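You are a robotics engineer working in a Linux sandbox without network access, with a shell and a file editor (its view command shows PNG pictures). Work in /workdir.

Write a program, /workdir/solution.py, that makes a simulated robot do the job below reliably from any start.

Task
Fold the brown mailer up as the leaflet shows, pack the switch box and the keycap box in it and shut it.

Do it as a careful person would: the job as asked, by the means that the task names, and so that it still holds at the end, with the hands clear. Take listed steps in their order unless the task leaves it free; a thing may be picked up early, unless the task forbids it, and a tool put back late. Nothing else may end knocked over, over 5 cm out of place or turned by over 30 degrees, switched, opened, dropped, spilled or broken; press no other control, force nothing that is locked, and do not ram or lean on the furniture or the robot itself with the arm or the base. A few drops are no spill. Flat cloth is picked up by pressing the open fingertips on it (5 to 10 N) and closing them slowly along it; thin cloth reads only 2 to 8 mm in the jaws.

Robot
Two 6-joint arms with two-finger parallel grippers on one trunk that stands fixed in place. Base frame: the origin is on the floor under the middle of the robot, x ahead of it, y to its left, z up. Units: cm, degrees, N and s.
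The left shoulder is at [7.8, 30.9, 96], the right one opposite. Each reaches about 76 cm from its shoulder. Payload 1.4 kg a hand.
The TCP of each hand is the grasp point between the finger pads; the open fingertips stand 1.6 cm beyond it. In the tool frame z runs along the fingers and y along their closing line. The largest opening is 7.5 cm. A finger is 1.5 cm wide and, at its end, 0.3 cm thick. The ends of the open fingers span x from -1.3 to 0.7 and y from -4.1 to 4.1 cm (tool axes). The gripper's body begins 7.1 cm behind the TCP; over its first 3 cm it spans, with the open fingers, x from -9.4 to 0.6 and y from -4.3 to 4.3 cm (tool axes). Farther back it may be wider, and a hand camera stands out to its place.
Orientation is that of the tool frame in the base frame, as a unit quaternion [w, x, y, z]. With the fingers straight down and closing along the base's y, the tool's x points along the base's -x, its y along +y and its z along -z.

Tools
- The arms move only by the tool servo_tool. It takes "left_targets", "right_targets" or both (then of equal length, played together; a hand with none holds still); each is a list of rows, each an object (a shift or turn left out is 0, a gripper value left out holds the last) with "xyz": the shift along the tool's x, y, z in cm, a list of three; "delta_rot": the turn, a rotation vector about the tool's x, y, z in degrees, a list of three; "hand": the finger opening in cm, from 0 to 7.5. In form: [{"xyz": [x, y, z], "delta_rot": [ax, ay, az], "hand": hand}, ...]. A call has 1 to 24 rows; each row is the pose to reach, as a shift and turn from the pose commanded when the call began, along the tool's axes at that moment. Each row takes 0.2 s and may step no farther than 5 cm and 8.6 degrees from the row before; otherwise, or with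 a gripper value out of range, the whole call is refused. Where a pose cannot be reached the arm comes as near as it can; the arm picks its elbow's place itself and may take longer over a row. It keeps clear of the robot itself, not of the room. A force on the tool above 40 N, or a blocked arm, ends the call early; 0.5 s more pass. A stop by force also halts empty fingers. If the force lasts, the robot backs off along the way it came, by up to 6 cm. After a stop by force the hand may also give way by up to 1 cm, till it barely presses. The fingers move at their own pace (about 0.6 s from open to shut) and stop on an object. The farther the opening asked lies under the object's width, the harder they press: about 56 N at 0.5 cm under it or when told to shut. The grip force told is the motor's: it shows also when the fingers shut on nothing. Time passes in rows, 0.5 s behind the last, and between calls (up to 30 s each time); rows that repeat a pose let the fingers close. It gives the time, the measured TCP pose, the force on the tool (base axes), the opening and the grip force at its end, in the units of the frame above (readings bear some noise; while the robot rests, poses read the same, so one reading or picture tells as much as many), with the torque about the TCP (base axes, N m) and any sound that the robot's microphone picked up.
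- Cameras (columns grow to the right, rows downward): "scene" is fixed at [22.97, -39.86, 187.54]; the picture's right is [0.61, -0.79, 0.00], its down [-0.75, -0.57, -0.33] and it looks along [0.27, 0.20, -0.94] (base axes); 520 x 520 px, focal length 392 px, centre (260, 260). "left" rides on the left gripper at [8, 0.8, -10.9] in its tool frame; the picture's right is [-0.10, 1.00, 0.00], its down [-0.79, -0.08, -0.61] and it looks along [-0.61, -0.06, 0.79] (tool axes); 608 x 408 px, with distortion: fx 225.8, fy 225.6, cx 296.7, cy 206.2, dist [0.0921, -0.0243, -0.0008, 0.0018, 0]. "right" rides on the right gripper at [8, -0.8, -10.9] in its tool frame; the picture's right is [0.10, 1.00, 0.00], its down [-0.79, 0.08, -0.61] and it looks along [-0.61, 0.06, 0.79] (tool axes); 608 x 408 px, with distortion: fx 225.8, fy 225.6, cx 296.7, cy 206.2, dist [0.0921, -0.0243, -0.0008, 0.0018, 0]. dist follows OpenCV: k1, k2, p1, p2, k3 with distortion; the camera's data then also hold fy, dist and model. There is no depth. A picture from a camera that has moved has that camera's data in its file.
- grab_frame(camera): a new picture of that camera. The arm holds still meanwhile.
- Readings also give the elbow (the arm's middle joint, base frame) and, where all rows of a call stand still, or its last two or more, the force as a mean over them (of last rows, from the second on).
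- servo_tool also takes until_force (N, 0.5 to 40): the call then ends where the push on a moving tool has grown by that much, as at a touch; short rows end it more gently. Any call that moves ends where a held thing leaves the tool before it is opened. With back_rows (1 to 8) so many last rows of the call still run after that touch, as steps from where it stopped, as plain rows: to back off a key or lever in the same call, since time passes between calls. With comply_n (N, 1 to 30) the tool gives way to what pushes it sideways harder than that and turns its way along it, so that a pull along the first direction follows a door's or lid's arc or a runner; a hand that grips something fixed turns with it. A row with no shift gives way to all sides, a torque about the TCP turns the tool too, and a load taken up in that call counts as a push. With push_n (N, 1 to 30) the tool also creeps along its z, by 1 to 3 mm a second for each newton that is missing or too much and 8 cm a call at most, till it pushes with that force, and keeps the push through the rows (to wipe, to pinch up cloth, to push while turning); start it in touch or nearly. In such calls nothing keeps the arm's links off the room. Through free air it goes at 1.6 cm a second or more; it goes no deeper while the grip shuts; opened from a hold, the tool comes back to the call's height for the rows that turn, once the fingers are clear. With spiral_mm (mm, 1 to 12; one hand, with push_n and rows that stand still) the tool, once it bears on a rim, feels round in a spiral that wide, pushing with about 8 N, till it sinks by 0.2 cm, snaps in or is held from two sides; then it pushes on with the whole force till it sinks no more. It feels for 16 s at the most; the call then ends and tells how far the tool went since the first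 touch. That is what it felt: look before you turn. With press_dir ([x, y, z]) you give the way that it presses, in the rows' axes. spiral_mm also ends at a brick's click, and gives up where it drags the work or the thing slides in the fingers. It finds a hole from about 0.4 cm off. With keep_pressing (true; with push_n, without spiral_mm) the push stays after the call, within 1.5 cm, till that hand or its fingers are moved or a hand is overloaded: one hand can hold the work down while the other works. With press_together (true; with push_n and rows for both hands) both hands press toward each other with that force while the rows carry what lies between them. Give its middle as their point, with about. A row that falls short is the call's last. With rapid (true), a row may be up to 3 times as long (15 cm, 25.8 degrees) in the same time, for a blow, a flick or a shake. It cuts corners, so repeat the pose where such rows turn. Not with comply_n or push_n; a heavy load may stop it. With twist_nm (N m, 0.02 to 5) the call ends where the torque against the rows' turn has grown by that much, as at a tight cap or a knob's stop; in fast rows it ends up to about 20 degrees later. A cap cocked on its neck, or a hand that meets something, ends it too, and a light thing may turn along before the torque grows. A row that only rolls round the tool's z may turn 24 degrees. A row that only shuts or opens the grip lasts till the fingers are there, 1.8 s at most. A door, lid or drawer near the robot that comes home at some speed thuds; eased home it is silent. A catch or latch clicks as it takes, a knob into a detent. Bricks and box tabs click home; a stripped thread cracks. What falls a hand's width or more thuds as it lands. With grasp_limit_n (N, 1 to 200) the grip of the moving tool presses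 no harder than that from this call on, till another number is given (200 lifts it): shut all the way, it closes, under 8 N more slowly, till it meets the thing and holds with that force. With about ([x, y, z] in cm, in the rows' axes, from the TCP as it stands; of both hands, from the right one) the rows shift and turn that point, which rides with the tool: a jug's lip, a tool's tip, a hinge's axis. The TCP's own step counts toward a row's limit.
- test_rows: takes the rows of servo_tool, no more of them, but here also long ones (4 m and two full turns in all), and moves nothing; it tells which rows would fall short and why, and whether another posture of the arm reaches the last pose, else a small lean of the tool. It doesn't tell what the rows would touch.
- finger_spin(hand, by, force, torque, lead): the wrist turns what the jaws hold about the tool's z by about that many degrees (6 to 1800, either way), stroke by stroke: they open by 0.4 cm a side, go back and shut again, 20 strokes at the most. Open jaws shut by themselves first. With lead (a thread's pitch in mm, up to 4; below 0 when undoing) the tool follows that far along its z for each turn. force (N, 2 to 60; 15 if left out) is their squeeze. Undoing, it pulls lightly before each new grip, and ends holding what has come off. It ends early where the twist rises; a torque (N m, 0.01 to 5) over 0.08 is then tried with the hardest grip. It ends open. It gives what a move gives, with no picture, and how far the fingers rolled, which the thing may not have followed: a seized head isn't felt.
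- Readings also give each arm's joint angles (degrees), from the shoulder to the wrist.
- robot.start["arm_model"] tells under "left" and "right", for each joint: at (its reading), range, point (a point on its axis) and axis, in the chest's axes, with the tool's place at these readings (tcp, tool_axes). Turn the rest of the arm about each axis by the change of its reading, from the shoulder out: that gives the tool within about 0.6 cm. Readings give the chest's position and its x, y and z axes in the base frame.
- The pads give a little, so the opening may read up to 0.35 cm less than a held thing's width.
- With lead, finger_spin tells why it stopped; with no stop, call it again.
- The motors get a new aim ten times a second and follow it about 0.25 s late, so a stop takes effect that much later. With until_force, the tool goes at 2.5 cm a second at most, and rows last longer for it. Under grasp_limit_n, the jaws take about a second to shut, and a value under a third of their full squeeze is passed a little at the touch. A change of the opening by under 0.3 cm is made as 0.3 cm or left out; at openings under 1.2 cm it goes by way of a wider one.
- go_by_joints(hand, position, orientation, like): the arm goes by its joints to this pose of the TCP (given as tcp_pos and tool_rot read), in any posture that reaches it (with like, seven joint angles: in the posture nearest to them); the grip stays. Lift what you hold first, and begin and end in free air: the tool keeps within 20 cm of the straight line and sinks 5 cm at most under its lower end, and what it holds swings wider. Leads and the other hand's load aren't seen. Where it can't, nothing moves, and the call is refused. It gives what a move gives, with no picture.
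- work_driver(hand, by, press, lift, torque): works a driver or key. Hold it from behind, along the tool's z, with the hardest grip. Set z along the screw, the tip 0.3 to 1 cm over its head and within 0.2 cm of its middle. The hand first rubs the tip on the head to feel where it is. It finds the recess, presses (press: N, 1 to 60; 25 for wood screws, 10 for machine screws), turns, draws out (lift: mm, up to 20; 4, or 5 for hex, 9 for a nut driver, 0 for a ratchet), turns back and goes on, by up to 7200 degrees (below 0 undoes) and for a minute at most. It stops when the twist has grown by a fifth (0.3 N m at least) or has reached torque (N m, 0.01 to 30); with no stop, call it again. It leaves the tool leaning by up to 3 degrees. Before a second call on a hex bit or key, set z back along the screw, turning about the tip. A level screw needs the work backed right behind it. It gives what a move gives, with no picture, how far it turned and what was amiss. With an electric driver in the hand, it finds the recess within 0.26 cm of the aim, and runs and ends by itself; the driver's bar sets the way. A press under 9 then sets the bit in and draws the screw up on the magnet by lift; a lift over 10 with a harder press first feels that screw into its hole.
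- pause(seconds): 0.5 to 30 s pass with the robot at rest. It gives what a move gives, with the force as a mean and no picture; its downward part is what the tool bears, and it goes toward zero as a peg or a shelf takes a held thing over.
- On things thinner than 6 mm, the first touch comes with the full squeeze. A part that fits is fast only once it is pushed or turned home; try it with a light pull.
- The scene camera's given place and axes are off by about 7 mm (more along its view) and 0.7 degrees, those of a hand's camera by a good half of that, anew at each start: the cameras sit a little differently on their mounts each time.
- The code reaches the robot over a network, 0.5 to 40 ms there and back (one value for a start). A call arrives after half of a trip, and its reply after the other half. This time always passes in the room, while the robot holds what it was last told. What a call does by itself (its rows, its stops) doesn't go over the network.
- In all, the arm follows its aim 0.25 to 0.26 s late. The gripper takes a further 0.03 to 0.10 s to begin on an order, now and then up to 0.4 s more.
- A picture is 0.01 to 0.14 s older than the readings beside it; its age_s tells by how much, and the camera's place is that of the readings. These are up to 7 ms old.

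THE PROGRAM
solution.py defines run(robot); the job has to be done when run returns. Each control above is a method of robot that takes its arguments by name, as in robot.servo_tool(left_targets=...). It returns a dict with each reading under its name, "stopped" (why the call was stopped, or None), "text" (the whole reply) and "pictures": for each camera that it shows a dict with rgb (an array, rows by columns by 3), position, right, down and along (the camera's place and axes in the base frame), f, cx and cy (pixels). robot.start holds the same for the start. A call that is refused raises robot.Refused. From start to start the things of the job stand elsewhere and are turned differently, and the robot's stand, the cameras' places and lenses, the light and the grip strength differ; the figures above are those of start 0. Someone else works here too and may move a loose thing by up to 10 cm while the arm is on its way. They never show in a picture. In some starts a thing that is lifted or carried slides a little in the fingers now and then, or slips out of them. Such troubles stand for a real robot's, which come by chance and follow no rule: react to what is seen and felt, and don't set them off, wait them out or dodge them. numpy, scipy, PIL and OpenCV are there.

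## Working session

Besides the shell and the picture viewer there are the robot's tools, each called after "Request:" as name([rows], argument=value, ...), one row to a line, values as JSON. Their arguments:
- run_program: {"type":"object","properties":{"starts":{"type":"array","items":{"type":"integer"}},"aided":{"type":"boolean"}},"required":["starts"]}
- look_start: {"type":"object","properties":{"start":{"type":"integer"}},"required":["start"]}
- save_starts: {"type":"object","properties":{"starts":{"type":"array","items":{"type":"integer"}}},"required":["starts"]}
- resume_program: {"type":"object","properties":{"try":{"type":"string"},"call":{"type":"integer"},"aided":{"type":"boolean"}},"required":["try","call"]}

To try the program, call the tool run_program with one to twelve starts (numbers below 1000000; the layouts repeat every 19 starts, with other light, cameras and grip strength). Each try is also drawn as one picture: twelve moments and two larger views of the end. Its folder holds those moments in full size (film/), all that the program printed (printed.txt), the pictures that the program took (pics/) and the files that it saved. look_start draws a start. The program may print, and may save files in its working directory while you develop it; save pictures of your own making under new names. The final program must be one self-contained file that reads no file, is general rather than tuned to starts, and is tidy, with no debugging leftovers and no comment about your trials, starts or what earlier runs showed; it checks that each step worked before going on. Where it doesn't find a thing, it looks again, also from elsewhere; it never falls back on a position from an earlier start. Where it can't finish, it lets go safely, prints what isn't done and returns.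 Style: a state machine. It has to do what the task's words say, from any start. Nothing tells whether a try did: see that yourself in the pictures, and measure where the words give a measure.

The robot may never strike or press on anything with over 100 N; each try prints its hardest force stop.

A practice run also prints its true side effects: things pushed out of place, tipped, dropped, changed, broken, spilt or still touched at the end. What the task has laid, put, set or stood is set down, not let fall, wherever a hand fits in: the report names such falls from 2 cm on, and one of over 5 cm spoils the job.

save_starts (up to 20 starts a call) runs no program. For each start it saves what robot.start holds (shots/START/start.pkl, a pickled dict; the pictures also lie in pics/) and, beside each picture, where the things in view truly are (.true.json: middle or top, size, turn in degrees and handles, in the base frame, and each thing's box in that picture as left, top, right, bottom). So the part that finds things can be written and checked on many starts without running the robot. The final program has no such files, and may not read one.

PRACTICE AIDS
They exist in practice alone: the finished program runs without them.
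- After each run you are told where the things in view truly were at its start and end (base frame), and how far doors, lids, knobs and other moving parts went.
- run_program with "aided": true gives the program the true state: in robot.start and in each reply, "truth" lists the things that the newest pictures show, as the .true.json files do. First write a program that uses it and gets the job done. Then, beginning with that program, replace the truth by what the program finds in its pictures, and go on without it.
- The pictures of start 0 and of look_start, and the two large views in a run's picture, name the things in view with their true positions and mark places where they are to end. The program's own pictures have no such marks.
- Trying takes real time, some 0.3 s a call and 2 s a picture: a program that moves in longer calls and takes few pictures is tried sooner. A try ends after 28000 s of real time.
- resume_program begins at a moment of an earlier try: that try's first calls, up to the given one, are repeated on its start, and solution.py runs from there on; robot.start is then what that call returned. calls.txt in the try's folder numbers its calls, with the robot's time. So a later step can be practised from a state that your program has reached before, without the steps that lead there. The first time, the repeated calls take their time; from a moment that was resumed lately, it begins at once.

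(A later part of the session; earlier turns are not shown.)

```bash
cd /workdir && grep -n -E "^def |^class |^    def " solution.py | sed -n 1,220p
```

```text
17:def vec(*a):
21:def unit(v):
26:def exp_rot(v):
30:def log_rot(R):
38:def rot(axis, deg):
42:def square(R):
47:def quat_matrix(q):
54:def heading(deg):
58:def wrap(deg):
62:def lean(toward, deg, yaw):
68:class Aim:
71:    def __init__(self, p, R, grip=None, force=(0, 0, 0)):
74:    def toward(self, other, s):
78:    def shifted(self, d, grip=None, force=(0, 0, 0)):
84:class Blocked(Exception):
88:class Slipped(Blocked):
92:class Bumped(Blocked):
96:class Short(Blocked):
100:class Arm:
108:    def __init__(self, name, start):
122:    def fk(self, q):
132:    def ik(self, p, R, q, margin=0.0):
150:    def read(self, reply):
158:    def pose(self):
162:    def resync(self):
167:    def command(self, aim):
181:    def miss(self):
184:    def correct(self):
193:    def strain(self, most):
200:class Rig:
203:    def __init__(self, robot):
207:    def take(self, reply):
213:    def move(self, paths, speed=18.0, **options):
228:    def send(self, rows, options):
250:    def subdivide(self, rows):
263:    def settle(self, hands, within=0.2, tries=3):
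273:    def anchor(self, hand):
291:def whole(half):
295:def cut_blank():
330:def lineage(name):
335:def panel_raster():
346:def panel_at(uv):
351:def rim_samples():
371:class Mailer:
374:    def __init__(self, x, y, yaw):
379:    def frames(self, **fold):
390:    def place(self):
393:    def placed(self):
399:    def polygons(self):
403:class Box:
408:    def __init__(self, name, length, width, colour):
414:    def fits(self, gap):
418:    def corners(self, pose, margin=0.0):
434:def climb(score, x, steps, halvings):
446:class View:
449:    def __init__(self, eye, picture, arms):
481:    def project(self, points):
485:    def on_plane(self, pixels, z):
490:    def sample(self, image, points):
495:    def hull(self, points, mask=None):
501:    def robot_mask(self, arms):
510:    def table_tint(self, tint, known):
517:    def coloured(self, colour):
522:    def patches(self, colour):
533:    def overlap(self, polygons):
541:class Eye:
544:    def __init__(self, arm, picture):
550:    def axes(picture):
553:    def joints(self, picture):
557:    def pose(self, q):
565:def first_hit(R, t, eye, points):
575:class Edges:
578:    def __init__(self, mailer, view, reach):
602:    def match(self, view, reach, dark_cut):
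619:    def score(self):
623:class Sight:
629:    def __init__(self, rig):
633:    def view(self, hand):
636:    def search(self, mailer, views, xs, ys, yaws):
654:    def fit(self, mailer, views, slack, loose, reaches, sway=1.0, learn=False):
709:    def track(self, mailer, views, slack):
719:    def scan(self, mailer, views, crease):
736:    def find_box(self, box, views):
759:    def off_middle(box, view):
767:    def bare_table(self, views):
778:class Setback(Exception):
782:def polar(deg):
786:def slant(inward, forward):
791:def crosswise(inward):
796:def by_finger(p, R, gap, finger, force=(0, 0, 0)):
801:def backed(aim, distance):
805:def gripping(aim, grip, rows=4):
810:class Hand:
813:    def __init__(self, name, rig, mailer):
822:    def mirrored(self, aim):
826:    def world(self, aim):
830:    def local(self, aim):
834:    def here(self):
837:    def travel(self, *aims, speed=18.0, settle=False):
843:    def go(self, *aims, **options):
846:    def knead(self, *aims, **options):
861:    def push(self, *aims, speed=4.0, tries=1):
869:    def relax(self):
872:    def crease(self, name):
875:    def angle(self, name):
878:    def side_closed(self):
881:    def expect(self, doubt, **fold):
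888:    def on(self, panel, u, v, w=0.0, **fold):
893:    def natural(self, p):
899:    def reaches(self, aim):
915:def footprint(polygons, mask=None):
923:class Job:
932:    def __init__(self, robot):
942:    def other(self, hand):
947:    def look(self, *hands, slack=(1.0, 1.0, 3.0)):
970:    def approach(self, hand, *path):
980:    def park(self, *hands):
983:    def let_go(self, hand):
990:    def leave(self, hand):
994:    def overlook(self, tries):
999:    def survey(self):
1011:    def calibrate(self):
1034:    def choose_spot(self):
1050:    def find_box(self, box, hand):
1063:    def box_grip(box, pose, lift=0.0, grip=None, lean_by=None):
1067:    def handy(self, hand, pose):
1072:    def pick(self, box, hand):
1100:    def check_box(self, box, hand):
1104:    def set_down(self, box, hand, low, anyhow=False):
1120:    def room(self, box):
1131:    def clear_table(self):
1162:    def nudge(self, corners, goal):
1196:    def swung(self):
1205:    def place(self):
1225:    def hold_floor(self, hand, u):
1232:    def peel(self, hand, wall, top):
1248:    def take_ear(self, hand, wall, u, R, top):
1261:    def check_pinch(self, hand, what, least=0.1, most=0.45):
1267:    def lift_front(self):
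1285:    def front_grip(angle, grip=0, down=0.0, r=2.2, aside=False):
1290:    def hold_front(self, hand, aside=False):
1301:    def carry(self, hand, goal, aim):
1308:    def fold_front(self):
1321:    def fold_back(self):
1350:    def push_ear(self, hand, wall):
1370:    def steady(self, holder, down=0.0):
1385:    def fold_ears(self, index):
1395:    def right_back(self, hand):
1406:    def roll_side(self, hand, holder, loose, hold):
1426:    def gather_side(self, hand):
1437:    def latch(self, hand):
1452:    def note_side(hand, latched):
1460:    def fold_side(self, index):
1495:    def seat_side(self, index):
1517:    def turn(self, yaw):
1538:    def over(box, u, v, z, tilt):
1542:    def way_in(self, box, hand):
1553:    def check_packed(self, box, hand, felt=False):
1562:    def filled(self):
1565:    def pack(self, index):
1586:    def hold_side(self, hand):
1595:    def hold_lid(self, hand):
1608:    def brace(self, hand, hold):
1618:    def wing_grip(hand, angle, grip=0):
1622:    def hold_wing(self, hand):
1630:    def bend_wing(self, index):
1641:    def squash_wing(self, index):
1667:    def bend_flap(self):
1685:    def tucking(hand, angle, force=0.0):
1690:    def tuck(self, hand, most):
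1698:    def set_flap(self):
1711:    def cage(hand, lid, flap=114, spare=0.0, torque=0.0, tight=0.0):
1724:    def back_up(self, hand):
1733:    def lower_lid(self, hand):
1748:    def shut(self):
1768:    def on_lid(hand, lid, force=0.0):
1773:    def press_home(self, hand):
1779:    def press_lid(self):
1788:    def doubt_lid(self):
1792:    def inspect(self):
1801:    def withdraw(self, hand):
1819:    def clear_hands(self):
1824:    def recover(self):
1839:    def unsettle(self, name, index=0):
1848:    def next_state(self):
1881:    def step(self):
1894:    def left_undone(self):
1899:    def run(self):
1912:def run(robot):
```

```bash
cd /workdir && cat > dev/packed_sheet.py <<'E'
import glob, cv2, numpy as np
tiles=[]
for d in sorted(glob.glob('runs/134_start*')+glob.glob('runs/135_start*')):
    ps=sorted(glob.glob(d+'/pics/*_left.png')+glob.glob(d+'/pics/*_right.png'))
    best=None
    for p in ps[-24:]:
        im=cv2.imread(p); h=cv2.cvtColor(im,cv2.COLOR_BGR2HSV)
        pur=((h[...,0]>118)&(h[...,0]<150)&(h[...,1]>80)&(h[...,2]>30))
        yel=((h[...,0]>17)&(h[...,0]<32)&(h[...,1]>185)&(h[...,2]>90))
        s=min(pur.sum(),yel.sum())
        if s>0:
            ys,xs=np.nonzero(pur); c=(np.median(xs),np.median(ys))
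            yy,xx=np.nonzero(yel); near=(np.hypot(xx-c[0],yy-c[1])<130).sum()
            s=min(pur.sum(),near)
            if best is None or s>best[0]: best=(s,p,c)
    im=cv2.imread(best[1]); cx,cy=best[2]
    x0=int(np.clip(cx-160,0,608-320)); y0=int(np.clip(cy-125,0,408-250))
    t=im[y0:y0+250,x0:x0+320].copy()
    cv2.putText(t,d[-3:]+' '+best[1].split('/')[-1][:3],(4,18),0,0.6,(255,255,255),2)
    tiles.append(t)
while len(tiles)%5: tiles.append(np.zeros_like(tiles[0]))
cv2.imwrite('dev/packed_sheet.png',np.vstack([np.hstack(tiles[i:i+5]) for i in range(0,len(tiles),5)]))
E
python3 dev/packed_sheet.py && echo ok
```

```text
ok
```

View /workdir/dev/packed_sheet.png

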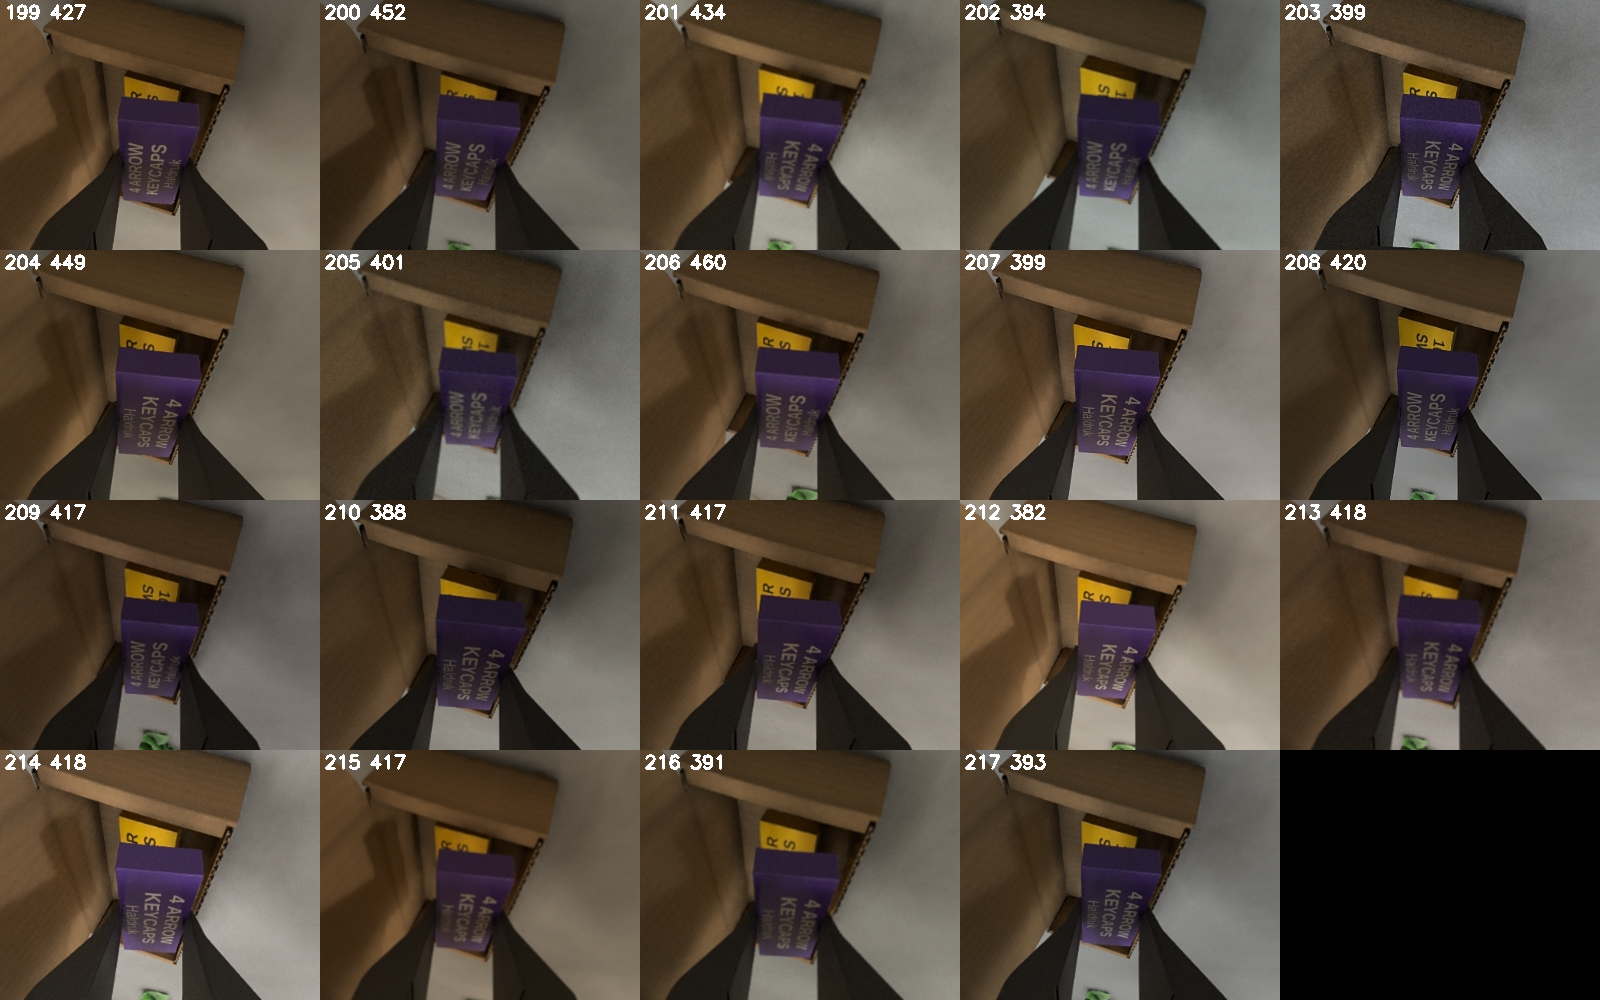

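```bash
cd /workdir && sed -e "s|    im=cv2.imread(best\[1\]); cx,cy=best\[2\]|    nxt=ps[ps.index(best[1])+1]; best=(0,nxt,best[2]); im=cv2.imread(nxt); h=cv2.cvtColor(im,cv2.COLOR_BGR2HSV); ys,xs=np.nonzero((h[...,0]>118)\&(h[...,0]<150)\&(h[...,1]>80)\&(h[...,2]>25)); cx,cy=(np.median(xs),np.median(ys)) if len(xs)>50 else best[2]|" -e "s|packed_sheet.png|packed_sheet2.png|" dev/packed_sheet.py > dev/packed_sheet2.py && python3 dev/packed_sheet2.py && md5sum solution.py final_v1.py && cmp solution.py runs/135_start217/solution.py && echo same
```

```text
868836d0614eb01c84981fdf39880ec3  solution.py
868836d0614eb01c84981fdf39880ec3  final_v1.py
same
```

View /workdir/dev/packed_sheet2.png

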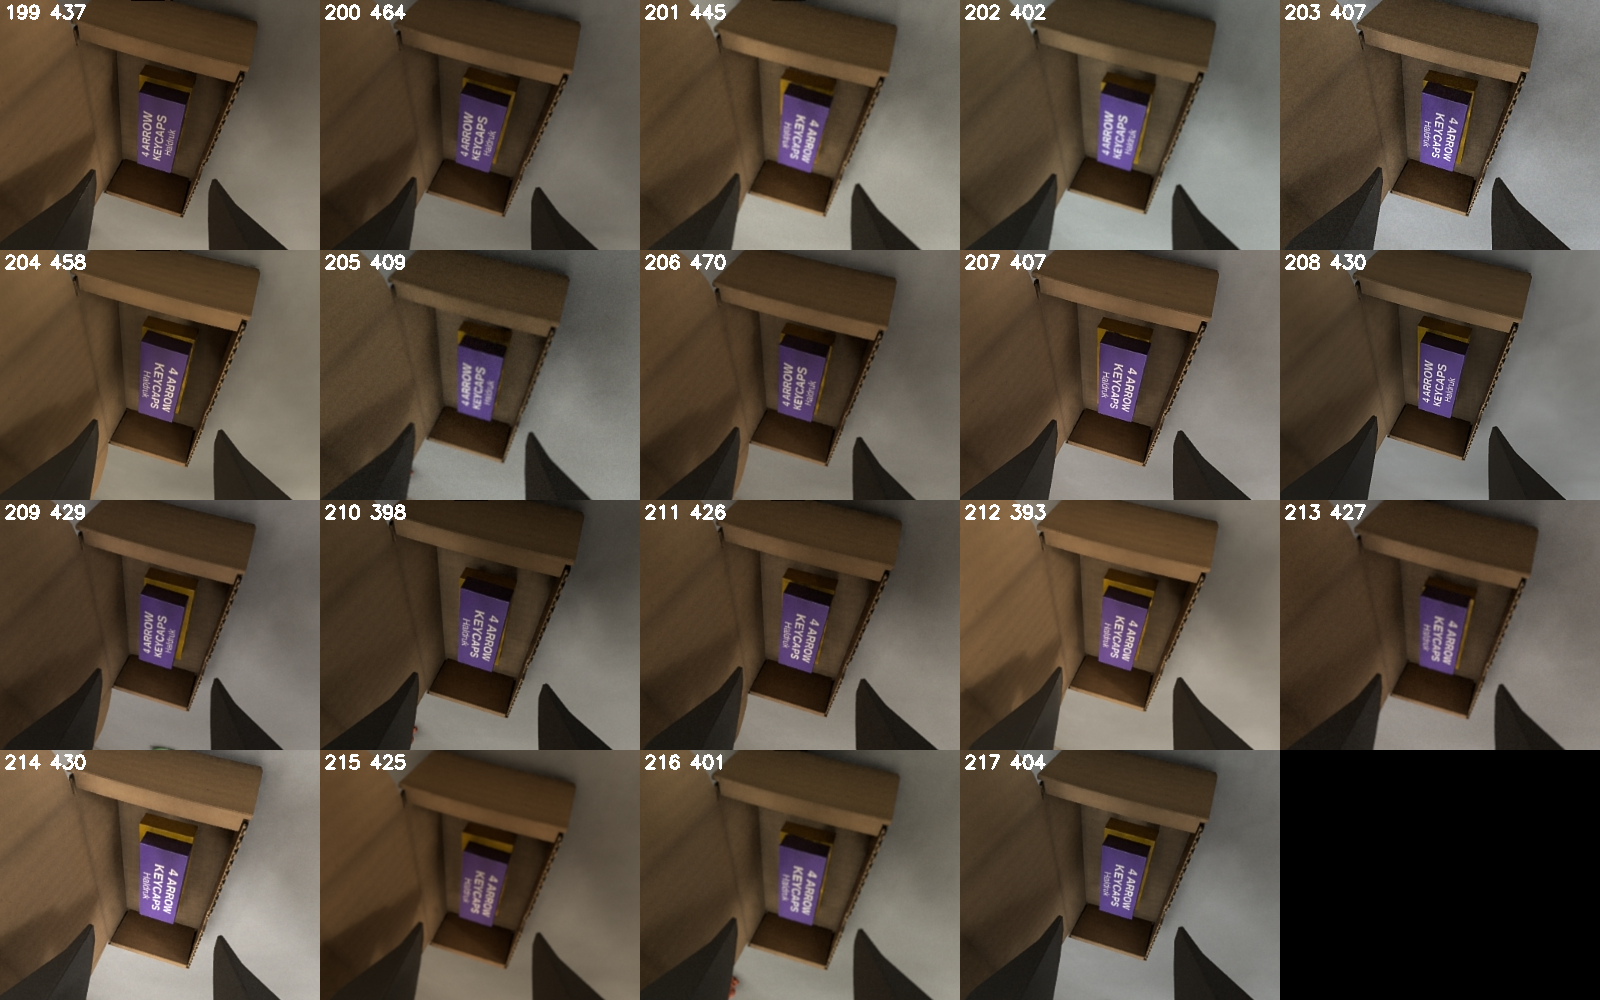

